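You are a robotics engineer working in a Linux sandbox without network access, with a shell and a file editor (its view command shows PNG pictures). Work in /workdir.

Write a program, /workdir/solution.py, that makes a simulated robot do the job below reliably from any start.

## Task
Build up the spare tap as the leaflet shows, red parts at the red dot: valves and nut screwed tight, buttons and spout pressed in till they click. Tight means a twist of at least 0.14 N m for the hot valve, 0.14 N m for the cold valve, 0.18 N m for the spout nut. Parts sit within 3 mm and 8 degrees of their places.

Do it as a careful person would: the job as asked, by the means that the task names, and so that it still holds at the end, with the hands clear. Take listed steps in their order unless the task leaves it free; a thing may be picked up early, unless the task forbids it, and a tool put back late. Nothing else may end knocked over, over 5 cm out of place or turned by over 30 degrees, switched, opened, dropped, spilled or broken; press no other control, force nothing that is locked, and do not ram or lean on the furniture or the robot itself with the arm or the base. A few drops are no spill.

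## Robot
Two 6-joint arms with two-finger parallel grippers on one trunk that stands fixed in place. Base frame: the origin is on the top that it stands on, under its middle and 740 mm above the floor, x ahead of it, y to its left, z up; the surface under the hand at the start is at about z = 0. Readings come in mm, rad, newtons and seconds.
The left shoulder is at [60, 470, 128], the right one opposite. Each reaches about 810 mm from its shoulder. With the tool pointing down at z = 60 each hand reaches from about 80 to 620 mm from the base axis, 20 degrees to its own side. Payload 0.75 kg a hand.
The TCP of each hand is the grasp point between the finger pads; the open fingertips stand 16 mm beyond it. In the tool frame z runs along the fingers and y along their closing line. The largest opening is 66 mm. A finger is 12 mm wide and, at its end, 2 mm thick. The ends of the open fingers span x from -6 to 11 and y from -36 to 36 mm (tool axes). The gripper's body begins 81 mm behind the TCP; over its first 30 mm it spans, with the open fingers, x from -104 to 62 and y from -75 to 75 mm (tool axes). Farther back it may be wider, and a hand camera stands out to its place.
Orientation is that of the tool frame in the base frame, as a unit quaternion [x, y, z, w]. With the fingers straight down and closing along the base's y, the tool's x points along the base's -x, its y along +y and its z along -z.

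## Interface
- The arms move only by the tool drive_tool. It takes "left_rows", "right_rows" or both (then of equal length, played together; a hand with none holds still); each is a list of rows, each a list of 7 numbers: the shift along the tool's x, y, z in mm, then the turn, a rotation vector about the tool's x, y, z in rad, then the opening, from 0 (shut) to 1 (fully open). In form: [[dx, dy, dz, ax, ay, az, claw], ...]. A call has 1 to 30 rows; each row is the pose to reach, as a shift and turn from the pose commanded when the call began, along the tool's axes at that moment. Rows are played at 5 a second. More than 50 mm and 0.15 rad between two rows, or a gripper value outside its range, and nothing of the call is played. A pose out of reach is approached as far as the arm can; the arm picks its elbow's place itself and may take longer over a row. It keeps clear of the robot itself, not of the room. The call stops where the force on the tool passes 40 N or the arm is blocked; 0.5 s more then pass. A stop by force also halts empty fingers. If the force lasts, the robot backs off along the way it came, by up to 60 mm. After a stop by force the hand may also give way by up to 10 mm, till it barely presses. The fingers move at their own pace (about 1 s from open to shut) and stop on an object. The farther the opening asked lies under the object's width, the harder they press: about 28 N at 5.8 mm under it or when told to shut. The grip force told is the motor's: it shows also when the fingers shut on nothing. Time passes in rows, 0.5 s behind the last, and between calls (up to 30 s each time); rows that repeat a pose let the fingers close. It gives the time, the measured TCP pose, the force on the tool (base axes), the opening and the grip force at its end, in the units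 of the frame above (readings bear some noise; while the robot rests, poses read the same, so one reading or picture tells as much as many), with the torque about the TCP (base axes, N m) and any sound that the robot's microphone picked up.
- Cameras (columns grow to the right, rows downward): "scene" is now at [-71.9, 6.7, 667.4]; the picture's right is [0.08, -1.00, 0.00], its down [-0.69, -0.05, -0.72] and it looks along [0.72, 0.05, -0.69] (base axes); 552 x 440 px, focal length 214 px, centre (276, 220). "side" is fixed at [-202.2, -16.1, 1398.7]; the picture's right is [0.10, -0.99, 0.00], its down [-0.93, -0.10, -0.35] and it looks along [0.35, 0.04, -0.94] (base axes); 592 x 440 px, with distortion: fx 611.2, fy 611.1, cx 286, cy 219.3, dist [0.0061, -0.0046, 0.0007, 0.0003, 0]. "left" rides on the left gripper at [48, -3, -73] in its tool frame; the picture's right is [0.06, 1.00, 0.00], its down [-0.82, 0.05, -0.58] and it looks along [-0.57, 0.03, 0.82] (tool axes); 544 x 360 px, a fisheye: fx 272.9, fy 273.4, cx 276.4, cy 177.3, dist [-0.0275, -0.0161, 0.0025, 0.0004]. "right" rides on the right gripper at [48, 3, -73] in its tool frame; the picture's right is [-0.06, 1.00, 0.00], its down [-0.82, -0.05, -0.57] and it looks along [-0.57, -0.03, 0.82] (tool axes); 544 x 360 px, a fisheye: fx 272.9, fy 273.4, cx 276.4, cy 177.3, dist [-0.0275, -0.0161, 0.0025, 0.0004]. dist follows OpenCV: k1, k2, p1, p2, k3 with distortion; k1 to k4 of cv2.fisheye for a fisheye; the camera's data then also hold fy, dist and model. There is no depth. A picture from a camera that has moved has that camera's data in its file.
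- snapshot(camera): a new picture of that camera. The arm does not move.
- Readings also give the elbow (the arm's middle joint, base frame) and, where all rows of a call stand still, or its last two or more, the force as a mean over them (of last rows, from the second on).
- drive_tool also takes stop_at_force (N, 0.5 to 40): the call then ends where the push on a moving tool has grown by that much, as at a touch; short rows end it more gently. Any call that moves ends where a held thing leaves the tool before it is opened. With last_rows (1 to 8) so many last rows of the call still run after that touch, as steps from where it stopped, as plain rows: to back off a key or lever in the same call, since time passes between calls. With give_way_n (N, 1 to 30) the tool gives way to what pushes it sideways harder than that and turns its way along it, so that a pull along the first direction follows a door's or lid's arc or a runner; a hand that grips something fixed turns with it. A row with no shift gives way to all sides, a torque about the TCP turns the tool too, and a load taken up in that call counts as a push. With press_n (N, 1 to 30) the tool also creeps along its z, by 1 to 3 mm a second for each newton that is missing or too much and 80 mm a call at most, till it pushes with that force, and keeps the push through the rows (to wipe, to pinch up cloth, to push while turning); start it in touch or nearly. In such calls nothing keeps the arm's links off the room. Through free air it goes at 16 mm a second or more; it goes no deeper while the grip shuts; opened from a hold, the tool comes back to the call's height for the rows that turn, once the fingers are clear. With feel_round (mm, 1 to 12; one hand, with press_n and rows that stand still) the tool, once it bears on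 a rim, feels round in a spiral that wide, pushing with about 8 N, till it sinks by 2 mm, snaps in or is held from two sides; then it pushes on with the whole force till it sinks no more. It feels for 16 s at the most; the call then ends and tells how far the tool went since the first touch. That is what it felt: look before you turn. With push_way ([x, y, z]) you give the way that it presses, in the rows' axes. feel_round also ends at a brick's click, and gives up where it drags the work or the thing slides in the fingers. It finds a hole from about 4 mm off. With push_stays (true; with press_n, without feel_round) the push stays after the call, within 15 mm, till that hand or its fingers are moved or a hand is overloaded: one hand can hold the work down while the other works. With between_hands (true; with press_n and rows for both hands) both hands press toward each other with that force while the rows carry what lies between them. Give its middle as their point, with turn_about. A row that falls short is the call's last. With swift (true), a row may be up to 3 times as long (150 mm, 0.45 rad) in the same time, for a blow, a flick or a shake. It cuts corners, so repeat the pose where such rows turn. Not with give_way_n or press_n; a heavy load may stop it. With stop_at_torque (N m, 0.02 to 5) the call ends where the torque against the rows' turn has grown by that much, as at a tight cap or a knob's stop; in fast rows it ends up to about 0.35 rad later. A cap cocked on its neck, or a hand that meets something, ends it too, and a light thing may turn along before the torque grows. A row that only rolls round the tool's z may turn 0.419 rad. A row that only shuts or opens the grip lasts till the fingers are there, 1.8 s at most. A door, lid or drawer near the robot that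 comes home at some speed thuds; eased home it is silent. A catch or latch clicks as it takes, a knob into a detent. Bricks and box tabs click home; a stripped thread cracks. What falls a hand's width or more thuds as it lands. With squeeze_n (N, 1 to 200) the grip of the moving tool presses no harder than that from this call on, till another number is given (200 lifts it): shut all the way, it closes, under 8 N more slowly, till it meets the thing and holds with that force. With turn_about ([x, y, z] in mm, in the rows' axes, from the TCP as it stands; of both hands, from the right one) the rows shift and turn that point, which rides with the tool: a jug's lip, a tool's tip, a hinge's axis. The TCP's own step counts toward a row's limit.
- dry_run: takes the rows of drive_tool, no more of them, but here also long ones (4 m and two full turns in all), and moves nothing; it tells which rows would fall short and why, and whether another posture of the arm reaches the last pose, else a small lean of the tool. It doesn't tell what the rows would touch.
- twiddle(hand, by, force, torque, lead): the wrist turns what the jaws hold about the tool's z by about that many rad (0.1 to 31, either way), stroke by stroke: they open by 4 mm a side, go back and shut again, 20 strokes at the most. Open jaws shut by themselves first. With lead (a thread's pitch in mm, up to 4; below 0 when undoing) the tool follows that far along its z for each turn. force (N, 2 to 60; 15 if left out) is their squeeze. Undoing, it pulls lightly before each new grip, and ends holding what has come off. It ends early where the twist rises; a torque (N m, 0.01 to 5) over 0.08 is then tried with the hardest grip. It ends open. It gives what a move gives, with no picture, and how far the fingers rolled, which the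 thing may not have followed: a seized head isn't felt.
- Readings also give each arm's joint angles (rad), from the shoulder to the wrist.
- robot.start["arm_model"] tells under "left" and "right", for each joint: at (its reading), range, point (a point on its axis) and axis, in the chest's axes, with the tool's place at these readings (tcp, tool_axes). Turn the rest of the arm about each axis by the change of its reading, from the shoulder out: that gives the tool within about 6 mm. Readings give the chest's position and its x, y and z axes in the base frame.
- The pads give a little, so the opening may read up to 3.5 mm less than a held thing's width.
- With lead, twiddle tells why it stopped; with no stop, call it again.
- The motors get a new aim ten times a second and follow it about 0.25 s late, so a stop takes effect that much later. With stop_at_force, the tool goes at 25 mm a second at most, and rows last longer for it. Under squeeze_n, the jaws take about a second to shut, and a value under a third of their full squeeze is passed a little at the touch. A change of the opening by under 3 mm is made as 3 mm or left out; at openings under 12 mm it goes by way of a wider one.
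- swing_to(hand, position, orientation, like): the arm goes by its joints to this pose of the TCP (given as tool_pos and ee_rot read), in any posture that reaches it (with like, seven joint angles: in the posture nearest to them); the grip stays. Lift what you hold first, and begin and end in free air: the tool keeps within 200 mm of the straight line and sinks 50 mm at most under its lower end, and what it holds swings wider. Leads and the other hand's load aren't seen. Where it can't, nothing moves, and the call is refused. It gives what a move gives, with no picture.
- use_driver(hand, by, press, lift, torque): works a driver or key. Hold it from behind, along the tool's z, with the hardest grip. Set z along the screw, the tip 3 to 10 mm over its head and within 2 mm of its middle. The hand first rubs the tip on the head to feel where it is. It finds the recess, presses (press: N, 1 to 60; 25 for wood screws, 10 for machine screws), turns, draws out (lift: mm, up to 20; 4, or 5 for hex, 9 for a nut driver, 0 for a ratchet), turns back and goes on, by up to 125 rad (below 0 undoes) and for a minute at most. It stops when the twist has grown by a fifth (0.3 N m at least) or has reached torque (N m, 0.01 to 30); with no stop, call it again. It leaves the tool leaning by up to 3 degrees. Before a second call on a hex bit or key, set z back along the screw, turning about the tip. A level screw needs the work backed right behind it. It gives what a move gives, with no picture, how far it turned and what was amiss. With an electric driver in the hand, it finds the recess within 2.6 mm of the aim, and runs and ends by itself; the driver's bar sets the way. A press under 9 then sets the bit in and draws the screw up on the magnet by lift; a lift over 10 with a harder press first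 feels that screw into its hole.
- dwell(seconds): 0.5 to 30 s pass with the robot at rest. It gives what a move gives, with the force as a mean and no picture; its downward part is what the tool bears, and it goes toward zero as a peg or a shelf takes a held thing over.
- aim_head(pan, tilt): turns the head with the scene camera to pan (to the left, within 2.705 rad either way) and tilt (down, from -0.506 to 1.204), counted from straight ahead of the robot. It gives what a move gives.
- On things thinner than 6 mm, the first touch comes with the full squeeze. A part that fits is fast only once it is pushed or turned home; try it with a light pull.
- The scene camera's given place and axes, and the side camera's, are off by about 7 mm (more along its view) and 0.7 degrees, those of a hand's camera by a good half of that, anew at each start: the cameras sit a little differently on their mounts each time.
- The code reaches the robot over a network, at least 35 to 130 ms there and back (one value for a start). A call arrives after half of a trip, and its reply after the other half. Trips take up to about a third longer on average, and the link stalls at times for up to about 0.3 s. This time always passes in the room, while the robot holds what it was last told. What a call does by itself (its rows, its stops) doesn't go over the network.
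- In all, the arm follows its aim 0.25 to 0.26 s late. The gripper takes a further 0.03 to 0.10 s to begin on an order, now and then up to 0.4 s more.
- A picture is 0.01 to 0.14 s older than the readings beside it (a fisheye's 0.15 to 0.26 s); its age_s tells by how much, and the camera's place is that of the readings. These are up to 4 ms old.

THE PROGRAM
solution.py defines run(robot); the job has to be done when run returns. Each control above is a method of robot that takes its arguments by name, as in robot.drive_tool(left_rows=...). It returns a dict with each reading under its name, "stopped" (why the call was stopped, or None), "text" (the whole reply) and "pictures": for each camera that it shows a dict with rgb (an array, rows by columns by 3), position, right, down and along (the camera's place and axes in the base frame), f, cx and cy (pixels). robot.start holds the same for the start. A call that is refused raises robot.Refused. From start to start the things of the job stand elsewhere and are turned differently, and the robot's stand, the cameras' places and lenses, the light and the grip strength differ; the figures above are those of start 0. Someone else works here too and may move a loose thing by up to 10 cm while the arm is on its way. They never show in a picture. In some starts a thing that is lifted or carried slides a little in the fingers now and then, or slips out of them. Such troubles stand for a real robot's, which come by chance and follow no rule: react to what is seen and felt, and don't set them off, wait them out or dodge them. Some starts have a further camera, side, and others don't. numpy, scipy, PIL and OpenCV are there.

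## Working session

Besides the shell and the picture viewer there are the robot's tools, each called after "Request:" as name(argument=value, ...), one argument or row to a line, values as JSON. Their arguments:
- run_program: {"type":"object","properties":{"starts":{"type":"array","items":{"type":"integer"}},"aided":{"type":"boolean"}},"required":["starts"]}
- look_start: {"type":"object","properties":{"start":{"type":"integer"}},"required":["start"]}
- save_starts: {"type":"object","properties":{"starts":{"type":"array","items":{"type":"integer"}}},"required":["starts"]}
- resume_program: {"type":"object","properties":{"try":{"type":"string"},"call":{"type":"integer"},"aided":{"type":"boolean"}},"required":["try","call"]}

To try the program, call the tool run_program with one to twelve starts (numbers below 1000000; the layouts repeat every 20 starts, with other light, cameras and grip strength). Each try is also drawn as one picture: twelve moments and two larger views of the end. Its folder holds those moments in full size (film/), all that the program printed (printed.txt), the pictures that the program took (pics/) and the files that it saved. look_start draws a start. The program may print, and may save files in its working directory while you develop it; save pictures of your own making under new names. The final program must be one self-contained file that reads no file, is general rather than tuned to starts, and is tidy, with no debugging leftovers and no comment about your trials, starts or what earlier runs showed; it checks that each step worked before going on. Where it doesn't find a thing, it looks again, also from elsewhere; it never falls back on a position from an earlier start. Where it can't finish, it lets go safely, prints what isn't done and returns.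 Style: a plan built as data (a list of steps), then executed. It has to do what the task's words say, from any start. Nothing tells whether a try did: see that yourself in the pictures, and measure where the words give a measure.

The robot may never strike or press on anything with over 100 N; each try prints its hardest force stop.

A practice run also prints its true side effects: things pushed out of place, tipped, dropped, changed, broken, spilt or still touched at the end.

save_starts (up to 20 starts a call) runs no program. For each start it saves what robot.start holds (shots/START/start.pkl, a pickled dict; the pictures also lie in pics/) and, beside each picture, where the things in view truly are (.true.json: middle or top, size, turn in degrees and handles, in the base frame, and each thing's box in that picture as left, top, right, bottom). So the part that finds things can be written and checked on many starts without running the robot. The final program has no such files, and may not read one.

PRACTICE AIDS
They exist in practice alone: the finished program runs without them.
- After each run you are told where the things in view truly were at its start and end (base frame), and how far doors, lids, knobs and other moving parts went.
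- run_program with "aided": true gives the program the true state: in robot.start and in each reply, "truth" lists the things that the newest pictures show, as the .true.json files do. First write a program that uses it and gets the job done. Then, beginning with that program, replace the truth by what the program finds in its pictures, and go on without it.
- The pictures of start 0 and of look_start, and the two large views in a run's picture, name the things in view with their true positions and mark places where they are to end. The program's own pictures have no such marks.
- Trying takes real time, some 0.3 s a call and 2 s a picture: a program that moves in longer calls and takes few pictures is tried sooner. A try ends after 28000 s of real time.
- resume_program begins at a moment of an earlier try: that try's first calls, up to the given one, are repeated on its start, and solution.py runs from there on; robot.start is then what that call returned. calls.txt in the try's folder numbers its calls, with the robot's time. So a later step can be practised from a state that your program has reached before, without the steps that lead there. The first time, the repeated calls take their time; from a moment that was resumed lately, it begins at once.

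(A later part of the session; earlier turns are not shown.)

```bash
cd /workdir; sed -n 290,516p src/h_skills.py
```

```text
        return [part for part in parts if part in things]

    def survey(self, parts):
        """Finds all parts, and the port with the red dot."""
        things, pictures = self.bench.things, self.first_round
        for arm in self.bench.arms.values():
            self.arm = arm
            self.bench.look(arm, Picture(self.bench.robot.start["pictures"][arm.side]))
            self.travel(self.rest())
        for _ in range(3):
            pictures[:] = self.look_round()
            for kind in FINDING_ORDER:
                missing = [part for part in parts if part.kind == kind and part not in things]
                for part in self.pick_out(pictures, missing) if missing else ():
                    part.home = part.place
                    if kind in STANDS and part.place[2, 3] > STANDS[kind].rest - 4:
                        part.stand = Thing(f"{kind} stand", pose(part.place[:3, 3] * [1, 1, 0]), spread(1, 1))
                        things.append(part.stand)
            if all(part in things for part in parts):
                left, right = (redness(pictures, "dot", self.spot(side * DOT_Y), things) for side in (1, -1))
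                return np.sign(left - right) * PORT_Y
        raise Setback("no sight of the " + ", ".join(sorted({part.kind for part in parts if part not in things})))

    def find_again(self, part, port):
        """Searches for a lost part. Till it is found, the hands keep clear of its last place."""
        things, last = self.bench.things, part.place
        pictures = self.look_round()
        things.remove(part)
        try:
            for picture in pictures:
                picture.compare(min(self.first_round, key=lambda first: np.linalg.norm(first.eye - picture.eye)))
                discount(picture, [thing for thing in things if thing.kind not in FIXTURES])
            seat = self.spot(port, FITS[part.kind].stages[-1], self.yaw_of(part))
            for places in leads(pictures, part, seat, things, self.chance):
                if self.inspect(part, places, port):
                    part.lost, part.placed = False, self.sits(part, port)
                    return
            raise Lost(f"no sight of the {part.kind}")
        finally:
            if part.lost:
                part.place = last
                things.append(part)

    # -- taking and letting go

    def best_spot(self, arm, part, port, in_hand):
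        """The part's yaw at which the hand has most room to put it in, and the cost of that."""
        def cost(yaw):
            tools = [self.spot(port, height, yaw) @ inverse(in_hand) for height in (fit.top + 10, fit.stages[-1])]
            return room.awkwardness(tools, HOLDS[part.kind].width + 9) + 20 * abs(wrap(yaw)) * (part.kind == "spout")

        fit, room = FITS[part.kind], self.room(arm, but=part)
        yaws = YAWS[::6] if part.kind == "head" else YAWS
        return min(((yaw, cost(yaw)) for yaw in yaws), key=lambda choice: choice[1])

    def best_grip(self, arm, part, grips, onward=()):
        """The grip with which the arm best takes the part and holds it at some further places, and its cost."""
        def cost(grip):
            tools = [part.place @ pose(share * grip.approach) @ grip.tool for share in (0, 0.5, 1, 1.5)]
            tools += [place @ pose(share * grip.approach) @ grip.tool for place in onward for share in (0, 1)]
            gap = room.closing_gap(tools[0], grip.hold.width, opening_for(grip))
            repeats = sum(np.linalg.norm(step_to(tools[0], old) * [1, 1, 1, 25, 25, 25]) < 10 for old in part.misses)
            known = grip.cost + 400 * repeats + (SNAGGED + 200 * (0.7 - gap)) * (gap < 0.7)
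            return known + room.awkwardness(tools, opening_for(grip)) if known < best[1] else np.inf

        room, best = self.room(arm, but=part), (None, np.inf)
        for grip in sorted(grips, key=lambda grip: grip.cost):
            if grip.cost < best[1]:
                best = min(best, (grip, cost(grip)), key=lambda choice: choice[1])
        return best

    def reach_for(self, part, choice):
        """Brings the open hand near to its grip, and looks whether the part is still there."""
        cost, arm, grip = choice
        if cost == np.inf:
            raise Lost(f"no hand gets at the {part.kind}")
        self.use(arm)
        arm.opening = opening_for(grip)
        part.misses.append(part.place @ grip.tool)
        self.travel(part.place @ pose(grip.approach) @ grip.tool)
        part.doubt = part.loosened(rough_doubt(part.kind) / 1.5)
        self.watch(part, FAINT_MATCH + 0.02)
        return grip

    def straddle(self, part, grip, within):
        """Brings the open fingers from near by to their grip. Round a loose part, they may stay a little short."""
        arm, pads = self.arm, np.array([grip.hold.offset, 0, TIP - 4])
        if np.linalg.norm(arm.miss(part.place @ grip.tool, pads)[:3]) > 5:
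            arm.move(part.place @ pose(8 * unit(grip.approach)) @ grip.tool, part.place @ grip.tool, pace=8)
            self.watch(part, FAINT_MATCH)
        try:
            arm.trim(part.place @ grip.tool, pads, within, leeway=1.0)
        except Setback:
            if part.placed or np.linalg.norm(arm.miss(part.place @ grip.tool, pads)[:3]) > 5:
                raise

    def close_on(self, part, grip, within=1.0):
        self.grip = grip
        self.straddle(part, grip, within)
        self.arm.jaws(0, squeeze_n=grip.hold.squeeze)
        if abs(self.arm.width - grip.hold.width) > 3:
            raise Lost(f"the fingers closed to {self.arm.width:.0f} mm, not on the {part.kind}")
        part.misses.clear()

    def take(self, part, choice):
        self.close_on(part, self.reach_for(part, choice))

    def draw_out(self, part, choice):
        """Draws a hemmed-in part into the open."""
        grip = self.reach_for(part, choice)
        self.straddle(part, grip, 1.5)
        self.arm.jaws(grip.hold.width)
        self.let_go(part, 50 * Z)

    def lift(self, part):
        """Looks where the closing fingers have put the part, and raises it, slowly at first."""
        part.doubt = part.loosened(spread([1, 1, 0.1], [0.5, 0.5, 3]))
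        self.bench.look(self.arm)
        part.home, part.placed = part.place, False
        for arm in self.bench.arms.values():
            arm.clicked = False
        part.hand_to(self.arm)
        part.place[:3, 3] -= Y * apply(part.place @ self.grip.tool, PADS)[1]
        heights = (2, 4, 6, 9, 14, 50 if part.kind == "spout" else 30)
        self.arm.move(*[raised(self.arm.tool(), height) for height in heights], pace=10)
        self.watch_load(part)

    def choose_hand(self, part, grips, afterwards=None, onward=()):
        """The easiest way to take the part, also by what an arm and a grip cost afterwards."""
        choices = []
        for arm in self.bench.arms.values():
            grip, cost = self.best_grip(arm, part, grips, onward)
            later = afterwards(arm, grip) if afterwards and cost < np.inf else 0
            choices.append((cost + later + 5 * (arm is not self.arm), cost if later < np.inf else later, arm, grip))
        return Choice(*min(choices, key=lambda choice: choice[0])[1:])

    def serves(self, arm, port):
        return arm.reaches(self.spot(port, 60)[:3, 3])

    def fetch(self, part, port):
        """Picks the part up, ready to be put in. One that lies badly is first drawn out, or stood on a free spot."""
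        def putting_in(arm, grip):
            return self.best_spot(arm, part, port, inverse(grip.tool))[1]

        def handing_over(arm, _):
            return 0 if self.serves(arm, port) else 400

        for _ in range(8):
            choice = usual = self.choose_hand(part, carrying_grips(part), putting_in)
            if usual.cost > CRAMPED:
                other = self.choose_hand(part, turning_grips(part), handing_over)
                choice = other if other.cost < usual.cost else usual
            shifts = freeing_shifts(part, self.room(but=part), choice.grip) if SNAGGED < choice.cost < np.inf else []
            drawing = self.choose_hand(part, list(drawing_grips(part, shifts)))
            if drawing.cost + SNAGGED / 2 < choice.cost:
                self.draw_out(part, drawing)
            else:
                self.take(part, choice)
                self.lift(part)
                if choice is usual:
                    return
                self.put_down(part, self.free_spot(part, port))
            part.home, part.lost = laid_down(part, part.place), True
            self.find_again(part, port)
        raise Lost(f"the {part.kind} doesn't come to stand")

    def free_spot(self, part, port):
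        """A roomy place near its port for the held part. There it stands as upright as the hand can lean or,
        if it would topple, it lies so that the hand can lean far toward its top to take it anew."""
        def cost(tool):
            place, awkward = tool @ part.place, room.awkwardness([tool, raised(tool, 60)], arm.width + 9)
            if awkward == np.inf or tilt_of(place) < {"valve": 0.25, "spout": 0}.get(part.kind, 0.62):
                return awkward + 400 * tilt_of(place)
            anew = pose(tool[:3, 3], rot(heading(-place[:3, 2]) * Z) @ rot(-0.95 * Y) @ DOWN)
            lying = 1 + abs(tilt_of(place) - 1.6) + angle_between(place[:3, 2], arm.shoulder() - place[:3, 3]) / 12
            lying += abs(place[2, 0]) * (part.kind == "spout")
            return awkward + 400 * lying + min(room.awkwardness([raised(anew, 10), raised(anew, 55)], 45), 700)

        def drawback(spot):
            handy = any(other.reaches(spot) for other in serving)
            crowded = max(space - room.tree.query(spot + 15 * Z)[0], 0)
            return np.hypot(spot[0] + 60, spot[1] - 2 * port) + crowded ** 2 - 800 * handy

        arm, room = self.arm, self.room()
        serving = [other for other in self.bench.arms.values() if self.serves(other, port)]
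        space = 105 if part.kind == "spout" else 55 if tilt_of(part.place) < 2.7 else 42
        spots = sorted((drawback(spot), *spot) for spot in SPOTS if arm.reaches(spot))
        turns = [rot(yaw * Z) @ rot(lean * Y) @ DOWN for yaw in YAWS[::2] for lean in np.radians(np.arange(-56, 57, 7))]
        choices = []
        for extra, *spot in spots[:5]:
            for turn in turns:
                tool = pose(spot - turn @ apply(part.place, part.middle), turn)
                tool = raised(tool, 0.7 - room.lowest(tool))
                choices.append((extra + cost(tool), tool @ part.place))
        return min(choices, key=lambda choice: choice[0])[1]

    def put_down(self, part, place):
        self.travel(raised(place, 40) @ inverse(part.place))
        self.sees_load(part)
        self.arm.move(*[raised(place, height) @ inverse(part.place) for height in (6, 3, 0)], pace=8)
        self.let_go(part, 50 * Z)

    def let_go(self, part, away):
        """Opens the fingers a little and draws them away by this step."""
        if part.holder:
            part.hand_to(None)
        self.arm.release(self.arm.width + 9)
        self.arm.move(pose(away) @ self.arm.tool(), pace=12)

    # -- setbacks

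    def load(self):
        return next((thing for thing in self.bench.things if thing.holder), None)

    def back_off(self):
        """Keeps what is still held, lets go of anything else, and raises the hand."""
        arm, part = self.arm, self.load()
        arm.jaws(arm.opening)
        if part and abs(arm.width - self.grip.hold.width) > 3:
            part.hand_to(None)
            part.lost = True
        arm.release(0 if self.load() else arm.width + 9)
        room = self.room()
        arm.move(room.above(arm.tool(), max(CROSSING, room.lowest(arm.tool()) + 25)), pace=12)

    def recover(self, part, port, lost):
        """Makes ready for a new try. A part that was placed is first looked for in its port. One that is still held
```

```bash
cd /workdir; cat src/f_room.py src/y_plan.py src/c_kit.py
```

```text
# ---------------------------------------------------------------------------
# Room to move in
# ---------------------------------------------------------------------------

TIP = 15.8  # the fingertips' place along the tool's z
PALM = [box(-24, 24, -77, 77, -101, -77), box(-122, 15, -27, 27, -140, -88),
        box(15, 63, -12, 12, -93, -68), box(-42, 42, -42, 42, -225, -133)]
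FINGER = Block([(x, y, TIP) for x in (-3, 9.5) for y in (0, 2.5)]
               + [(x, y, z) for x in (-30, 30) for y in (4, 33) for z in (-42, -77)])
ROOMY = 15.0  # mm of gap that leave nothing to wish for
CROSSING = 85.0  # mm over the board at which fingertips and loads cross it


def hand_gaps(points, opening):
    """How far points of the tool's frame are from each block of the palm and, last, from the fingers."""
    beside = np.c_[points[:, 0], abs(points[:, 1]) - opening / 2, points[:, 2]]
    return np.array([block.gaps(points) for block in PALM] + [FINGER.gaps(beside)])


def fingertips(opening):
    return np.array([(x, side * (opening / 2 + 2), TIP) for x in (-3, 9.5) for side in (1, -1)])


class Room:
    """What a hand and its load have to keep clear of: the things, the board, and the leaflet's place behind it."""

    def __init__(self, things, arm, but=None):
        clouds = [apply(thing.place, thing.skin) for thing in things if not thing.holder and thing is not but]
        self.points, self.firsts = np.concatenate(clouds), np.cumsum([0] + [len(cloud) for cloud in clouds[:-1]])
        self.tree = cKDTree(self.points)
        self.arm = arm
        loads = [apply(thing.place, thing.skin) for thing in things if thing.holder is arm]
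        self.ends = np.concatenate([fingertips(0), *loads])

    def gaps(self, tool, opening):
        """The palm's gaps to the board, the leaflet and each thing; then the fingers' to each thing, and the load's."""
        gaps = hand_gaps(apply(inverse(tool), self.points), opening)
        x, _, z = apply(tool, np.concatenate([block.corners for block in PALM])).T
        load = self.tree.query(apply(tool, self.ends), distance_upper_bound=ROOMY)[0].min()
        return np.r_[z.min(), (160 + 0.3 * z - x).min(), np.minimum.reduceat(gaps, self.firsts, axis=1).ravel(), load]

    def crowding(self, tool, opening):
        """A cost for little room. The fingers and the load are watched, and need less of it."""
        palm, watched = np.split(self.gaps(tool, opening), [-1 - len(self.firsts)])
        return (np.maximum(np.r_[ROOMY - palm, 4 - watched], 0) ** 2).sum() if palm.min() > 1 else np.inf

    def closing_gap(self, tool, width, opening):
        """How near the fingers come to a thing as they close; below 0, how deep they run into it."""
        points = apply(inverse(tool), self.points)
        return hand_gaps(points, np.clip(2 * abs(points[:, 1]), width, opening))[-1].min()

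    def awkwardness(self, tools, opening):
        """A cost for working at these poses: little room, a leaning hand, a stretched arm or a twisted wrist."""
        postures = [self.arm.posture(tool) for tool in tools]
        if any(joints is None for joints in postures) or (abs(np.diff(postures, axis=0)) > 1.5).any():
            return np.inf
        return (max(self.crowding(tool, opening) for tool in tools) + 100 * angle_between(tools[0][:3, 2], -Z)
                + max(4 * joints[5] ** 2 + 40 * max(1.4 - joints[2], 0) ** 2 for joints in postures))

    def lowest(self, tool):
        return apply(tool, self.ends)[:, 2].min()

    def above(self, tool, height):
        """The pose straight above where the lowest point has this height, or as near to that as the arm reaches."""
        rise = max(height - self.lowest(tool), 0)
        while rise > 0 and self.arm.posture(raised(tool, rise)) is None:
            rise -= 8
        return raised(tool, max(rise, 0))

    def route(self, goal, opening, pace):
        """Joint angles that lead up, across and down to the goal, as low as there is room; None if there is none."""
        arm, start, routes = self.arm, self.arm.tool(), []
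        least = min(self.gaps(start, opening).min(), self.gaps(goal, opening).min(), ROOMY) - 2
        for height in np.arange(CROSSING, 300, 25):
            rising, top = arm.path([self.above(start, height)], pace), arm.posture(self.above(goal, height))
            sinking = None if top is None else arm.path([goal], pace, top)
            if rising and sinking:
                path = rising + arm.sweep(rising[-1], top, 1.2 * pace, 0.13) + sinking
                gap = min(self.gaps(arm.calibration.tool(arm, joints), opening).min() for joints in path)
                routes.append((gap, path))
                if gap > least:
                    break
        gap, path = max(routes, key=lambda route: route[0], default=(-np.inf, None))
        return path if gap >= min(least, 4) else None


# ---------------------------------------------------------------------------
# The plan
# ---------------------------------------------------------------------------

HOT, MIDDLE, COLD = 1, 0, -1  # the ports, counted toward the red dot
ATTEMPTS = 7
Step = namedtuple("Step", "text skill kind port colour", defaults=(None,))
PLAN = [
    Step("jumper into the hot port", Fitter.lay_in, "jumper", HOT),
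    Step("jumper into the cold port", Fitter.lay_in, "jumper", COLD),
    Step("washer onto the cold port", Fitter.lay_ring, "washer", COLD),
    Step("washer onto the hot port", Fitter.lay_ring, "washer", HOT),
    Step("hot valve screwed tight", Fitter.screw_in, "valve", HOT, "red"),
    Step("cold valve screwed tight", Fitter.screw_in, "valve", COLD, "blue"),
    Step("seal onto the middle port", Fitter.lay_ring, "seal", MIDDLE),
    Step("spout nut screwed tight", Fitter.screw_in, "nut", MIDDLE),
    Step("shroud over the cold valve", Fitter.lay_in, "shroud", COLD),
    Step("shroud over the hot valve", Fitter.lay_in, "shroud", HOT),
    Step("cross head onto the hot valve", Fitter.lay_in, "head", HOT),
    Step("cross head onto the cold valve", Fitter.lay_in, "head", COLD),
    Step("blue button pressed in", Fitter.press_button, "button", COLD, "blue"),
    Step("red button pressed in", Fitter.press_button, "button", HOT, "red"),
    Step("spout pressed in", Fitter.fit_spout, "spout", MIDDLE),
]


def carry_out(fitter, step, part, port):
    """Tries a step till it has worked."""
    setback = None
    for _ in range(ATTEMPTS):
        try:
            if setback:
                fitter.recover(part, port, isinstance(setback, Lost))
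            return step.skill(fitter, part, port)
        except (Setback, fitter.bench.robot.Refused) as error:
            print(f"{step.text}: {error}")
            setback = error
    raise setback


def run(robot):
    fitter, waiting = None, list(PLAN)
    try:
        fitter = Fitter(robot)
        spare = [Thing(step.kind, colour=step.colour) for step in PLAN]
        hot_port = fitter.survey(spare)
        for step in PLAN:
            port = step.port * hot_port
            part = min((part for part in spare if (part.kind, part.colour) == (step.kind, step.colour)),
                       key=lambda part: abs(part.place[1, 3] - port))
            spare.remove(part)
            carry_out(fitter, step, part, port)
            waiting.remove(step)
    except Exception as error:  # whatever it is, the hand still has to let go
        print(f"Giving up: {error}")
    try:
        if fitter:
            fitter.withdraw(after_setback=bool(waiting))
    except (Setback, robot.Refused) as error:
        print(f"The hands aren't clear: {error}")
    print("Not done: " + "; ".join(step.text for step in waiting) if waiting else "The tap is built.")


# ---------------------------------------------------------------------------
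# The shapes of the kit. A part's origin is the middle of its foot; the
# board's is the middle of its top, and the body's lies under its middle port.
# ---------------------------------------------------------------------------

RIM, FOOT = 2.0, 0.5  # a shiny foot shows no rim on the ground that it mirrors
BOARD, TABLE = (140, 339.5), -24.0  # half the board's size, and the height of the table under it
PORT_Y, DOT_Y = 75.0, 43.0
SPOUT_RADIUS, SPOUT_BEND, SPOUT_STEM = 8.0, 55.0, 125.0


def disc(middle, facing, radius):
    return Turned([(0, -0.5), (radius, -0.5), (radius, 0, RIM), (0, 0)], along(middle, facing))


def board_shape():
    """The board, with the jig that holds the body."""
    solids = [box(-BOARD[0], BOARD[0], -BOARD[1], BOARD[1], TABLE, -1.1, uprights=False),
              box(-26.3, -9.5, -106.9, 106.9, 0, 15.6)]
    for side in (1, -1):
        solids += [box(-9.5, 46, 94.6 * side, 106.9 * side, 0, 15.6),
                   box(24.5, 43.7, 22.3 * side, 49.8 * side, 0, 26.1)]
    return solids


def body_shape():
    solids = [Turned([(0, 0), (15, 0), (14.7, 63), (14.7, 64, RIM), (10, 64), (9, 61, RIM), (9, 40), (0, 40)]),
              rod([0, -PORT_Y, 20], [0, PORT_Y, 20], 13.9)]
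    for side in (1, -1):
        port = side * PORT_Y * Y
        solids += [
            Turned([(0, 0), (19.1, 0), (19.1, 58.1, RIM), (15, 57.8, RIM), (15, 56), (11, 56), (10.3, 54.9, RIM),
                    (10.3, 30), (0, 30)], pose(port)),
            Turned([(0, 15), (11, 15), (11, 32), (17, 32), (17, 46), (13, 46), (23.5, 62), (23.5, 66), (10, 66),
                    (10, 72), (0, 72)], along(port + 20 * Z, X), outline=False),
            disc(port + [-18.4, 0, 39.8], -X, 5.8), disc([0, DOT_Y * side, 33.9], Z, 4.1)]
    return solids


def valve_shape():
    corners = np.arange(6) * np.pi / 3
    return [Turned([(0, 0), (10, 0, FOOT), (10, 10.2), (14.1, 10.2), (14.1, 11.7, RIM), (10.4, 11.7), (10.3, 27),
                    (10.4, 37.6, RIM), (8.5, 39.5), (3.7, 39.5), (3.7, 63), (3, 63), (3, 69), (0, 69)]),
            prism(list(zip(13.85 * np.cos(corners), 13.85 * np.sin(corners))), 11.7, 27)]


def head_shape():
    solids = [Turned([(4, 0, FOOT), (11, 0, FOOT), (11, 16.4), (11.6, 17.4, RIM), (4.35, 18.3, RIM)], outline=False)]
    for way in (X, Y, -X, -Y):
        solids += [rod(10 * way + 13.1 * Z, 20.8 * way + 13.1 * Z, 3.2), Ball(24.3 * way + 13.1 * Z, 4.45)]
    return solids


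def spout_shape():
    """The neck bends toward -x."""
    bend = [[SPOUT_BEND * (np.cos(a) - 1), 0, SPOUT_STEM + SPOUT_BEND * np.sin(a)] for a in np.linspace(0, np.pi, 13)]
    outlet = Turned([(0, 0), (9.8, 0, RIM), (9.8, 15), (0, 15)], pose([-2 * SPOUT_BEND, 0, SPOUT_STEM - 6]))
    stem = Turned([(0, 0), (SPOUT_RADIUS, 0, RIM), (SPOUT_RADIUS, 126, RIM), (SPOUT_RADIUS, 126.1), (0, 126.1)])
    return [stem, outlet] + [rod(a, b, SPOUT_RADIUS) for a, b in zip(bend, bend[1:])]


SHAPES = {
    "board": board_shape(),
    "body": body_shape(),
    "jumper": [Turned([(0, 0), (9.05, 0), (9.05, 1, RIM), (9.3, 5.7, RIM), (3.9, 5.7), (3.9, 33.8, RIM), (3, 35.2, RIM),
                       (0, 35.2)])],
    "washer": [Turned([(10.7, 0), (14.5, 0, RIM), (14.7, 2.3, RIM), (10.7, 2.3, RIM)])],
    "valve": valve_shape(),
    "seal": [Turned([(8.5, 0.5), (11, 0), (12.5, 1.8, RIM), (11, 3.6), (9, 3.6), (8.3, 2, RIM)], outline=False)],
    "nut": [Turned([(14.5, 0, FOOT), (17.6, 0, FOOT), (17.9, 15.6, RIM), (16.3, 18.2, RIM), (10.6, 18.4, RIM),
                    (8.7, 16, RIM), (14.5, 14)])],
    "shroud": [Turned([(16, 0, FOOT), (19.05, 0, FOOT), (19.05, 30.9, RIM), (15.9, 34.5, RIM), (4.6, 34.3, RIM)])],
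    "head": head_shape(),
    "button": [Turned([(0, 7), (3.7, 7), (3.7, 0, FOOT), (8.7, 0), (8.7, 0.4, RIM), (8.95, 9.9, RIM), (7.5, 11.5, FOOT),
                       (0, 11.5)])],
    "spout": spout_shape(),
}

# The stands that some parts come on: the height of the part's foot, and the stand's radius and height.
Stand = namedtuple("Stand", "rest radius height")
STANDS = {"washer": Stand(10, 9, 13), "seal": Stand(10, 7, 14), "valve": Stand(1, 24, 11), "spout": Stand(1, 23, 32)}
SHAPES.update({f"{kind} stand": [rod(0 * Z, stand.height * Z, stand.radius, outline=False)]
               for kind, stand in STANDS.items()})

# Points spread over each shape's surface.
SKINS = {kind: np.concatenate([apply(solid.frame, solid.skin()) for solid in solids])
         for kind, solids in SHAPES.items()}

# Where red or blue shows: the radius and the height of a ring.
PAINT = {"valve": (7, 39.5), "button": (4, 11.5), "dot": (2, 33.9)}

# A finger's outline as the hand's camera sees it; y counts from the finger's tip.
FINGER_LINES = np.array([
    [(7.8, 0.08, 15.7), (-1.7, 0.08, 15.5)], [(-3.15, 0.45, 11.15), (-22.05, 5.63, -41.7)],
    [(9.0, 1.55, 13.6), (15.85, 16.2, -20.65)], [(11.75, 5.8, -45.6), (18.25, 6.65, -52.55)],
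    [(15.75, 7.6, -56.3), (5.1, 7.2, -56.5)], [(7.05, 4.2, -26.9), (8.85, 6.45, -40.15)]])
FINGER_BLOCKS = [
    [(9.4, -0.6, 16.7), (-3.1, -0.6, 16.7), (9.4, 1.5, 16.7), (-3.1, 1.5, 16.7), (21, 4, -39), (21, 26, -39),
     (-32, 7, -67), (-32, 36, -67), (19, 7, -67)],
    [(x, y, z) for x, z in ((18, -36), (26, -41), (29, -49), (26, -57), (19, -62), (19, -90), (7, -90), (7, -36))
     for y in (4, 36)]]


def finger_shape(opening):
    return [Block((np.array(corners) + Y * opening / 2) * [1, side, 1])
            for corners in FINGER_BLOCKS for side in (1, -1)]


def finger_edges(opening):
    lines = [(line + Y * opening / 2) * [1, side, 1] for line in FINGER_LINES for side in (1, -1)]
    eye = np.array([48, 0, -73])
    return np.vstack([line_samples(a, b, np.zeros(3), eye, 0.015) for a, b in lines]).reshape(-1, 3, 3)
```

```bash
cd /workdir; ls runs/081_start713 runs/081_start713/film; cat runs/081_start713/printed.txt; wc -l runs/081_start713/calls.txt; tail -3 runs/081_start713/calls.txt | cut -c1-200; cat dev/w5.py; cat dev/y1.py; cat dev/b.sh; ls runs/079_start517/*.pkl | head -30
```

```text
runs/081_start713:
calls.txt
film
film.png
pics
printed.txt
solution.py

runs/081_start713/film:
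00_0s.png
01_38s.png
02_85s.png
03_147s.png
04_215s.png
05_304s.png
06_426s.png
07_590s.png
08_775s.png
09_981s.png
10_1182s.png
11_1327s.png
shroud over the cold valve: the shroud isn't where it was
shroud over the cold valve: no hand gets at the shroud
shroud over the cold valve: no hand gets at the shroud
shroud over the cold valve: no hand gets at the shroud
shroud over the cold valve: no hand gets at the shroud
shroud over the cold valve: no hand gets at the shroud
shroud over the cold valve: no hand gets at the shroud
Giving up: no hand gets at the shroud
Not done: shroud over the cold valve; shroud over the hot valve; cross head onto the hot valve; cross head onto the cold valve; blue button pressed in; red button pressed in; spout pressed in
502 runs/081_start713/calls.txt
500 1322.1 s drive_tool
501 1324.1 s drive_tool
502 1327.4 s drive_tool
"""why does the lying valve get no better grip?"""
from mock import *
f,spare,hot=mock('/workdir/runs/072_start140/ck_4_3.pkl'); b=f.bench; P=lib._print
v=[t for t in b.things if t.kind=='valve' and t.colour=='red'][0]; P(v.place[:3,2:].T)
arm=b.arms['left']; room=f.room(arm,but=v); P(arm.shoulder(), arm.linkage.limits.T)
P([(t.kind,t.place[:2,3].round()) for t in b.things if t.place[1,3]>90])
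for g in sorted(turning_grips(v),key=lambda g:g.cost):
    if g.spare<20 or g.cost>380: continue
    tools=[v.place@pose(s*g.approach)@g.tool for s in (0,.5,1,1.5)]
    ps=[arm.posture(t) for t in tools]
    P(f'{g.cost:.0f} lean{np.degrees(angle_between(tools[0][:3,2],-Z)):.0f} x{tools[0][2,0]:.1f}',[p is not None for p in ps],ps[0],f'{room.awkwardness(tools,40):.0f}',room.gaps(tools[0],40)[:2],room.gaps(tools[0],40)[2:].min())
def experiment(robot):
    if RESUME:
        f, spare, hot, part = restore(robot, glob.glob(f'/workdir/runs/{RESUME[0]}*')[0] + f'/ck_{RESUME[1]}.pkl'); FOCUS[0] = part
        return steps(f, spare, hot, int(str(RESUME[1]).split('_')[0]), *(RESUME[2:] or [99]), part=part)
    for t in robot.start.get('truth', []):
        if t['name'] == 'mixer body': ORIGIN[0] = np.array([t['centre'][0] - 37, t['centre'][1], 24.])
    f = Fitter(Rec(robot)); spare = [Thing(step.kind, colour=step.colour) for step in PLAN]
    hot = f.survey(spare); say('SURVEY', hot, [(t.kind, t.place[:3, 3]) for t in spare])
    steps(f, spare, hot, 0, LAST)
LAST = 99
#!/bin/bash
# usage: dev/b.sh dev/yN.py ["(run, checkpoint[, last])"]
cd /workdir
cat src/[a-y]_*.py dev/devfoot.py $1 > solution.py
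echo "import glob; RESUME = ${2:-None}" >> solution.py
python3 -m py_compile solution.py
runs/079_start517/L000.pkl
runs/079_start517/L001.pkl
runs/079_start517/L002.pkl
runs/079_start517/L003.pkl
runs/079_start517/L004.pkl
runs/079_start517/L005.pkl
runs/079_start517/L006.pkl
runs/079_start517/L007.pkl
runs/079_start517/L008.pkl
runs/079_start517/L009.pkl
runs/079_start517/L010.pkl
runs/079_start517/L011.pkl
runs/079_start517/L012.pkl
runs/079_start517/L013.pkl
runs/079_start517/L014.pkl
runs/079_start517/L015.pkl
runs/079_start517/L016.pkl
runs/079_start517/L017.pkl
runs/079_start517/L018.pkl
runs/079_start517/L019.pkl
runs/079_start517/L020.pkl
runs/079_start517/L021.pkl
runs/079_start517/L022.pkl
runs/079_start517/L023.pkl
runs/079_start517/L024.pkl
runs/079_start517/L025.pkl
runs/079_start517/L026.pkl
runs/079_start517/L027.pkl
runs/079_start517/L028.pkl
runs/079_start517/L029.pkl
```

```bash
cd /workdir; cat src/d_arm.py
```

```text
# ---------------------------------------------------------------------------
# The arms
# ---------------------------------------------------------------------------

DOWN = np.diag([-1.0, 1.0, -1.0])
FULL_OPENING = 66.0
JOINTS = [0, 1, 3, 4, 5, 6]  # the third of the seven readings belongs to no joint
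LEAST_ELBOW, LEAST_WRIST = 0.45, 0.2  # rad; a straighter arm is hard to steer
SAG = 1e-6 * np.array([0, 39, 28, 45, 64, 0])  # rad that a joint sags for each mm of the tool's lever
FRICTION_LAG = 0.0027  # rad that a sliding joint without a load trails its aim
STIFFNESS = np.array([100, 250, 220, 40, 40, 8.5])  # N m / rad


class Setback(Exception):
    """A step didn't go as it should."""


class Lost(Setback):
    """A part isn't where it was thought to be."""


class Linkage:
    """An arm's kinematics in the base frame."""

    def __init__(self, model, chest):
        self.rest = np.array(model["at"])[JOINTS]
        self.limits = np.array(model["range"])[JOINTS]
        self.axes = unit(np.array(model["axis"])[JOINTS])
        self.points = np.array(model["point"])[JOINTS] + chest
        tool_axes = Rotation.from_matrix(np.array(model["tool_axes"]).T).as_matrix()
        self.tool = pose(np.array(model["tcp"]) + chest, tool_axes)
        self.waist_way, self.roll_way = np.sign(self.axes[0] @ Z), np.sign(self.axes[5] @ tool_axes[:, 2])

    def forward(self, joints):
        """The tool's pose, and its step for each joint's turn."""
        link, axes, points = np.eye(4), [], []
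        for axis, point, angle in zip(self.axes, self.points, joints - self.rest):
            axes.append(link[:3, :3] @ axis)
            points.append(apply(link, point))
            link = link @ nudge(np.r_[0, 0, 0, axis * angle], point)
        tool = link @ self.tool
        return tool, np.hstack([np.cross(axes, tool[:3, 3] - np.array(points)), axes]).T

    def solve(self, goal, joints):
        """The joint angles near the given ones that put the tool at a pose; None if there are none."""
        for _ in range(30):
            tool, rates = self.forward(joints)
            miss = step_to(tool, goal)
            if abs(miss[:3]).max() < 0.01 and abs(miss[3:]).max() < 1e-4:
                return joints
            change = np.linalg.lstsq(rates, miss, rcond=None)[0]
            joints = joints + change / max(1, abs(change).max() / 0.3)
        return None

    def allows(self, joints, margin=0.05):
        low, high = self.limits.T
        return joints is not None and ((joints > low + margin) & (joints < high - margin)).all()


class Calibration:
    """A Kalman filter for where the hands truly are in the board's frame.

    Its state is a correction to the base's pose and, for each arm, the offsets of its joints,
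    the sag of three of them, and a remainder that holds only near the present posture.
    """

    REMAINDER = spread([1.0, 1.0, 0.6], 0.12)

    def __init__(self, base, doubt):
        self.base, self.arms = base, []
        self.state = np.zeros(36)
        self.doubt = np.zeros((36, 36))
        self.doubt[:6, :6] = doubt
        for first in (6, 21):
            self.doubt[first:first + 9, first:first + 9] = np.diag(np.radians([1.3] * 6 + [0.4] * 3) ** 2)
            self.doubt[first + 9:first + 15, first + 9:first + 15] = self.REMAINDER

    def stand(self, state=None):
        """The base's pose in the board's frame."""
        return nudge((self.state if state is None else state)[:6], np.zeros(3)) @ self.base

    def bend(self, arm, joints, state):
        own = state[arm.slots]
        load = arm.linkage.forward(joints)[1][2] / 400
        return own[:6] + np.r_[0, own[6] * load[1], own[7] * load[2], 0, own[8] * load[4], 0]

    def tool(self, arm, joints, state=None):
        state = self.state if state is None else state
        bent = arm.linkage.forward(joints + self.bend(arm, joints, state))[0]
        return self.stand(state) @ stepped(bent, state[arm.slots][9:])

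    def joints_for(self, arm, goal, joints):
        goal = stepped(inverse(self.stand()) @ goal, -self.state[arm.slots][9:])
        bent = arm.linkage.solve(goal, joints + self.bend(arm, joints, self.state))
        return None if bent is None else bent - self.bend(arm, bent, self.state)

    def camera_rates(self, arm):
        """The camera's step for a change in each part of the state."""
        eye = self.tool(arm, arm.joints) @ arm.mount
        rates = np.zeros((6, len(self.state)))
        for slot in [*range(6), *arm.slots]:
            state = self.state + 1e-4 * (np.arange(len(self.state)) == slot)
            rates[:, slot] = step_to(eye, self.tool(arm, arm.joints, state) @ arm.mount) / 1e-4
        return rates

    def travel(self, arm, distance):
        keep, slots = np.exp(-distance / 200), arm.slots[9:]
        self.state[slots] *= keep
        self.doubt[slots] *= keep
        self.doubt[:, slots] *= keep
        self.doubt[np.ix_(slots, slots)] += (1 - keep ** 2) * self.REMAINDER + spread(0.1, 0.04)

    def learn(self, rates, step, remaining):
        """Takes in a picture, which moved the camera by step and left it with the covariance remaining."""
        before = rates @ self.doubt @ rates.T
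        gain = self.doubt @ rates.T @ np.linalg.inv(before)
        self.state = self.state + gain @ step
        self.doubt = self.doubt - gain @ (before - remaining) @ gain.T


class Arm:
    """An arm's readings and moves. Its poses are the true ones, in the board's frame."""

    def __init__(self, robot, side, calibration):
        self.robot, self.side, self.calibration = robot, side, calibration
        self.leftward, first = (1, 6) if side == "left" else (-1, 21)
        self.slots = first + np.arange(15)
        calibration.arms.append(self)
        self.linkage = Linkage(robot.start["arm_model"][side], np.array(robot.start["chest position"]))
        self.joints = None
        self.read(robot.start)
        self.aim = self.joints
        self.droop = np.zeros(6)
        self.adrift = True
        self.clicked = False
        self.opening = self.width
        self.mount = self.find_mount(Picture(robot.start["pictures"][side]))

    def find_mount(self, picture):
        """The camera's pose on the hand, from where it sees the open fingers."""
        told = picture.eye = inverse(self.linkage.forward(self.joints)[0]) @ picture.eye
        doubt, rows = spread(4.5, 0.3), finger_edges(self.width)
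        tips = rows[rows[:, 0, 2] > -25]
        picture.eye = stepped(told, -search([(picture, tips)], told[:3, 3], spread(4.5, 0.01)))
        plain = 0.5 * picture.smooth @ COLOUR_AXES.T / np.float32(np.percentile(picture.smooth, 70))
        for widths in ((4, 2.5), (2.5, 1.5), (1, 0.8)):
            edges = Edges([(picture, rows[picture.inside(picture.pixels(rows[:, 0]))])], 10, plain)
            rates = -edges.rates(picture.eye[:3, 3])
            step, _ = settle(edges, rates, np.linalg.inv(doubt), step_to(picture.eye, told), widths)
            picture.eye = stepped(picture.eye, step)
        return picture.eye

    def read(self, reply):
        told = pose(reply[f"{self.side}_tool_pos"], Rotation.from_quat(reply[f"{self.side}_ee_rot"]).as_matrix())
        rough = np.array(reply[f"{self.side}_joint angles"])[JOINTS]
        joints = self.linkage.solve(told, rough)
        joints = rough if joints is None else joints
        if self.joints is not None:
            self.calibration.travel(self, abs(joints - self.joints) @ [400, 300, 300, 150, 150, 60])
        self.joints = joints
        self.width = reply[f"{self.side}_grip_width"]
        self.force = np.array(reply[f"{self.side}_ft_force"])
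        self.torque = np.array(reply[f"{self.side}_ft_torque"])
        return reply

    def tool(self):
        return self.calibration.tool(self, self.joints)

    def shoulder(self):
        return apply(self.calibration.stand(), self.linkage.points[1])

    def posture(self, goal):
        """The joint angles for a pose, with the wrist bent as at the start; None if it is out of easy reach."""
        joints, shoulder = self.linkage.rest.copy(), self.shoulder()
        ahead = self.calibration.tool(self, joints)[:3, 3] - shoulder
        joints[0] += self.linkage.waist_way * wrap(heading(goal[:3, 3] - shoulder) - heading(ahead))
        across = (inverse(self.calibration.tool(self, joints)) @ goal)[:3, 1]
        joints[5] += self.linkage.roll_way * (heading(across) - np.pi / 2)
        joints = self.calibration.joints_for(self, goal, joints)
        if joints is not None:
            joints[5] = wrap(joints[5])
        easy = self.linkage.allows(joints) and joints[2] > LEAST_ELBOW and abs(joints[4]) > LEAST_WRIST
        return joints if easy else None

    def reaches(self, spot):
        return self.posture(pose(spot + 80 * Z, DOWN)) is not None

    def path(self, goals, pace=35, joints=None):
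        """Joint angles along straight lines through the goals, pace mm apart; None if the arm can't follow."""
        joints = self.joints if joints is None else joints
        start, found = self.calibration.tool(self, joints), []
        for goal in goals:
            step = step_to(start, goal)
            count = int(np.ceil(max(np.linalg.norm(step[:3]) / pace, np.linalg.norm(step[3:]) / 0.12, 1)))
            for share in np.arange(1, count + 1) / count:
                joints = self.calibration.joints_for(self, stepped(start, share * step), joints)
                if not self.linkage.allows(joints, 0.01):
                    return None
                found.append(joints)
            start = goal
        return found

    def sweep(self, start, end, shift=45, turn=0.14):
        """Joint angles that run evenly from one posture to another, in steps that fit into rows."""
        rates = self.linkage.forward((start + end) / 2)[1] @ (end - start)
        count = int(np.ceil(max(np.linalg.norm(rates[:3]) / shift, np.linalg.norm(rates[3:]) / turn, 1)))
        return list(np.linspace(start, end, count + 1)[1:])

    def send(self, rows, aim, **options):
        rows = [[*map(float, row), min(self.opening / FULL_OPENING, 1.0)] for row in rows]
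        reply = self.read(self.robot.drive_tool(**{f"{self.side}_rows": rows}, **options))
        self.aim = aim
        for arm in self.calibration.arms if reply["stopped"] else ():
            arm.aim, arm.adrift = arm.joints, True
        self.clicked |= any(sound in str(reply.get("heard")) for sound in ("click", "snap"))
        return reply

    def play(self, aims, **options):
        """Sends the joints' aims as rows."""
        aims = [aim for start, end in zip([self.aim, *aims], aims) for aim in self.sweep(start, end)]
        for first in range(0, len(aims), 30):
            back = inverse(self.linkage.forward(self.aim)[0])
            moves = [back @ self.linkage.forward(aim)[0] for aim in aims[first:first + 30]]
            rows = [np.r_[move[:3, 3], rotvec(move)] for move in moves]
            stopped = self.send(rows, aims[first:first + 30][-1], **options)["stopped"]
            if stopped:
                raise Setback(f"the {self.side} arm stopped: {stopped}")

    def anchor(self):
        """At the start and after a stop the robot's aim isn't known exactly; a swing on the spot sets it anew."""
        self.adrift, self.droop = False, np.zeros(6)
        self.aim = self.aim_for(self.joints)
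        tool = self.linkage.forward(self.aim)[0]
        self.read(self.robot.swing_to(
            hand=self.side, position=tool[:3, 3].tolist(), like=np.insert(self.aim, 2, 0).tolist(),
            orientation=Rotation.from_matrix(tool[:3, :3]).as_quat().tolist()))

    def aim_for(self, joints, way=0):
        """The aim that drags the joints to these angles against their friction, each in its way; 0 lets it rest."""
        sag = SAG * self.linkage.forward(joints)[1][2]
        return joints + self.droop + sag + way * (FRICTION_LAG + abs(sag) / 2)

    def follow(self, path, ease=(0.3, 0.1, 0, 0)):
        """Follows joint angles in free air, and learns from what is missing at the end."""
        if self.adrift:
            self.anchor()
        aims, reached = [], self.joints
        for joints in path:
            change = (joints - reached) * (abs(joints - reached) > 0.0007)
            reached = reached + change
            aims.append(self.aim_for(reached, np.sign(change)))
        self.play(aims[:-1] + [aims[-1] - share * change for share in ease])
        if np.linalg.norm(self.miss(self.calibration.tool(self, reached), Z)[:3]) > 30:
            self.adrift = True
            raise Setback(f"something holds the {self.side} hand back")
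        if np.linalg.norm(self.force) < 7:
            self.droop = 0.9 * self.droop + 0.25 * (change != 0) * np.clip(reached - self.joints, -0.01, 0.01)

    def move(self, *goals, pace=35):
        path = self.path(goals, pace)
        if path is None:
            raise Setback(f"the {self.side} arm can't reach that far")
        self.follow(path)

    def miss(self, goal, point):
        """The step that a point of the tool's frame still has to make for the tool to be at the goal."""
        return step_to(self.tool() @ pose(point), goal @ pose(point))

    def rates(self, point):
        """The step that a point of the tool's frame makes for each joint's turn."""
        tool, rates = self.linkage.forward(self.joints)
        rates[:3] += np.cross(rates[3:].T, tool[:3, :3] @ point).T
        return turning(self.calibration.stand()) @ rates

    def peck(self, step, point, rise=14):
        """Lifts the tool and sets it down again with its aim moved by a step. The joints trail alike each time."""
        ways = np.linalg.inv(self.rates(point))
        base = self.aim + ways @ step
        self.play([base + ways[:, 2] * rise * share for share in (0.6, 1, 1, 0.65, 0.35, 0.15, 0, 0)])

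    def bear(self, force, point, start):
        """Moves the aim toward where a point of the tool's frame presses down with just this force,
        and in all other ways back toward a pose."""
        rates = self.rates(point)
        back = np.linalg.solve(rates, self.miss(start, point) * [1, 1, 0, 1, 1, 1])
        self.play([self.aim - 0.6 * (force - self.force[2]) / 1000 * rates[2] / STIFFNESS + 0.35 * back] * 2)

    def roll(self, angle, sink=0.0, rate=0.4, **options):
        """Turns the tool about its z axis and sinks along it. Tells whether something stopped it."""
        count = int(np.ceil(abs(angle) / rate + 1e-6))
        rows = [np.array([0, 0, sink, 0, 0, angle]) * min(row / count, 1) for row in range(1, count + 2)]
        aim = self.linkage.forward(self.aim)[0] @ pose(sink * Z, rot(angle * Z))
        aim = self.linkage.solve(aim, self.aim + self.linkage.roll_way * angle * np.eye(6)[5])
        return self.send(rows, aim, **options)["stopped"]

    def nod(self, miss, point):
        """Makes up a miss by way of a tilt about the point, since joints that stick don't follow a small step."""
        rates = self.rates(point)
        tilt = np.r_[0, 0, 0, 0.04 * (rates[3:, 3] + rates[3:, 4])]
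        tilted, goal = (self.joints + np.linalg.solve(rates, step) for step in (miss - tilt, miss))
        self.follow([tilted, goal], ease=(1, 0.6, 0.3, 0.1, 0, 0))

    def trim(self, goal, point, within, leeway):
        """Brings a point of the tool's frame near to its goal, sideways and in height, asking less with each try."""
        for slack in np.linspace(1, 2, 12):
            miss = self.miss(goal, point)
            if max(np.hypot(*miss[:2]) / within, abs(miss[2]) / leeway) < slack and np.linalg.norm(miss[3:]) < 0.025:
                return
            self.nod(miss, point)
        raise Setback(f"something is in the {self.side} hand's way")

    def jaws(self, opening, **options):
        """Takes the strain off the joints, so that a jolt doesn't move them, and then works the fingers."""
        self.play([self.aim_for(self.joints)])
        self.opening = float(np.clip(opening, 0, FULL_OPENING))
        self.send(np.zeros((3, 6)), self.aim, **options)

    def release(self, opening):
        """Takes the strain off the joints and opens the fingers."""
        self.opening = min(opening, FULL_OPENING)
        self.play([self.aim_for(self.joints)] * 3)

    def rolled(self):
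        """The wrist's turn about the tool's z from the middle of its range."""
        return self.linkage.roll_way * self.joints[5]

    def twist(self):
        """The torque with which the wrist turns on, in N m."""
        return -self.torque @ self.linkage.forward(self.joints)[0][:3, 2]
```

```bash
cd /workdir; ls runs/081_start713/pics | tail -22; ls runs/079_start517/ck*; cat dev/mock.py; cat dev/mp.py
```

```text
525_left.json
525_left.png
529_right.json
529_right.png
535_right.json
535_right.png
537_right.json
537_right.png
539_right.json
539_right.png
541_right.json
541_right.png
544_left.json
544_left.png
547_left.json
547_left.png
549_left.json
549_left.png
551_left.json
551_left.png
554_right.json
554_right.png
runs/079_start517/ck_0.pkl
runs/079_start517/ck_1.pkl
runs/079_start517/ck_10.pkl
runs/079_start517/ck_11.pkl
runs/079_start517/ck_12.pkl
runs/079_start517/ck_13.pkl
runs/079_start517/ck_14.pkl
runs/079_start517/ck_2.pkl
runs/079_start517/ck_3.pkl
runs/079_start517/ck_4.pkl
runs/079_start517/ck_5.pkl
runs/079_start517/ck_6.pkl
runs/079_start517/ck_7.pkl
runs/079_start517/ck_7_1.pkl
runs/079_start517/ck_8.pkl
runs/079_start517/ck_9.pkl
runs/079_start517/ck_99.pkl
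"""kinematic stand-in for the robot: exercises the planning code"""
from lib import *
import lib
def mock(path):
    st=pickle.load(open(path,'rb'))
    class R(Fake):
        def __init__(s): s.start=st['start']
    f,spare,hot,part=restore(R(),path); lib.RECS.clear(); b=f.bench; b.robot.log=[(0,0,{'left_gripper_force':0,'right_gripper_force':0})]; b.robot.truth=None
    def send(a,rows,aim,**o):
        a.aim=aim; a.joints=aim-a.droop-SAG*a.linkage.forward(aim)[1][2]; a.width=a.opening or (f.grip.hold.width if f.grip else 0); b.robot.calls+=1; a.force=np.zeros(3)
        return {'stopped':None}
    def look(s,arm,picture=None):
        for t in s.things: t.match=0.3
    Arm.send=send; Arm.anchor=lambda a:setattr(a,'adrift',False); Bench.look=look; Fitter.sees_load=lambda s,p,**k:True
    Arm.twist=lambda a:0.6*(a.opening==0); Arm.bear=lambda a,*x:setattr(a,'clicked',True); lib.FRICTION_LAG=0; lib.SAG*=0
    for a in b.arms.values(): a.droop*=0
    if os.environ.get('SHIFT'): b.calibration.base[:2,3]-=eval(os.environ['SHIFT'])
    return f,spare,hot
if __name__=='__main__':
    f,spare,hot=mock(f'/workdir/runs/060_start{sys.argv[1]}/ck_0.pkl'); t0=time.time()
    for step in PLAN:
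        port=step.port*hot; part=min((p for p in spare if (p.kind,p.colour)==(step.kind,step.colour)),key=lambda p:abs(p.place[1,3]-port)); spare.remove(part)
        lib.LOG.clear(); step.skill(f,part,port); lib._print(*[l.split()[1]+l.split()[2][0] for l in lib.LOG if 'choose' in l],end=' ')
    f.withdraw(False); lib._print('ok')
import sys,cv2,glob,numpy as np
d=glob.glob(f'/workdir/runs/{int(sys.argv[1]):03d}_start{sys.argv[2]}')[0]
ims=[]
for n in sys.argv[3:]:
    f=glob.glob(f'{d}/pics/{int(n):03d}_*.png')[0]; im=cv2.imread(f); g=min(110/np.median(im),2.2); im=np.clip(im*g,0,255).astype('u1')
    cv2.putText(im,f.split('/')[-1],(5,20),0,0.6,(0,255,255),1); ims.append(im)
while len(ims)%3: ims.append(0*ims[0])
cv2.imwrite('/workdir/v/a.png',np.vstack([np.hstack(ims[i:i+3]) for i in range(0,len(ims),3)]))
```

View /workdir/runs/081_start713/film/11_1327s.png

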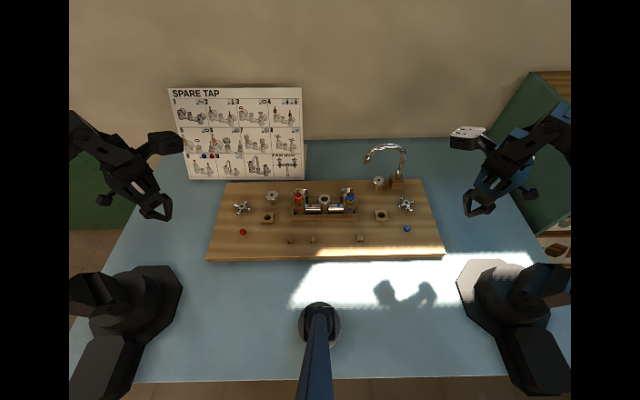

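```bash
cd /workdir; ls runs/081_start713/pics/*.png | sed 's/.*\///; s/.png//' | tail -62 | tr '\n' ' '; python3 dev/mp.py 81 713 529 535 537 539 541 554
```

```text
342_right 349_right 358_right 366_right 374_right 380_right 397_right 399_right 405_right 407_right 409_right 411_right 416_left 418_left 420_left 422_left 426_right 433_right 435_right 437_right 439_right 442_left 444_left 446_left 448_left 452_right 458_right 460_right 463_right 465_right 468_left 470_left 472_left 474_left 478_right 484_right 486_right 488_right 491_right 494_left 496_left 498_left 500_left 503_right 510_right 512_right 514_right 516_right 519_left 521_left 523_left 525_left 529_right 535_right 537_right 539_right 541_right 544_left 547_left 549_left 551_left 554_right 
```

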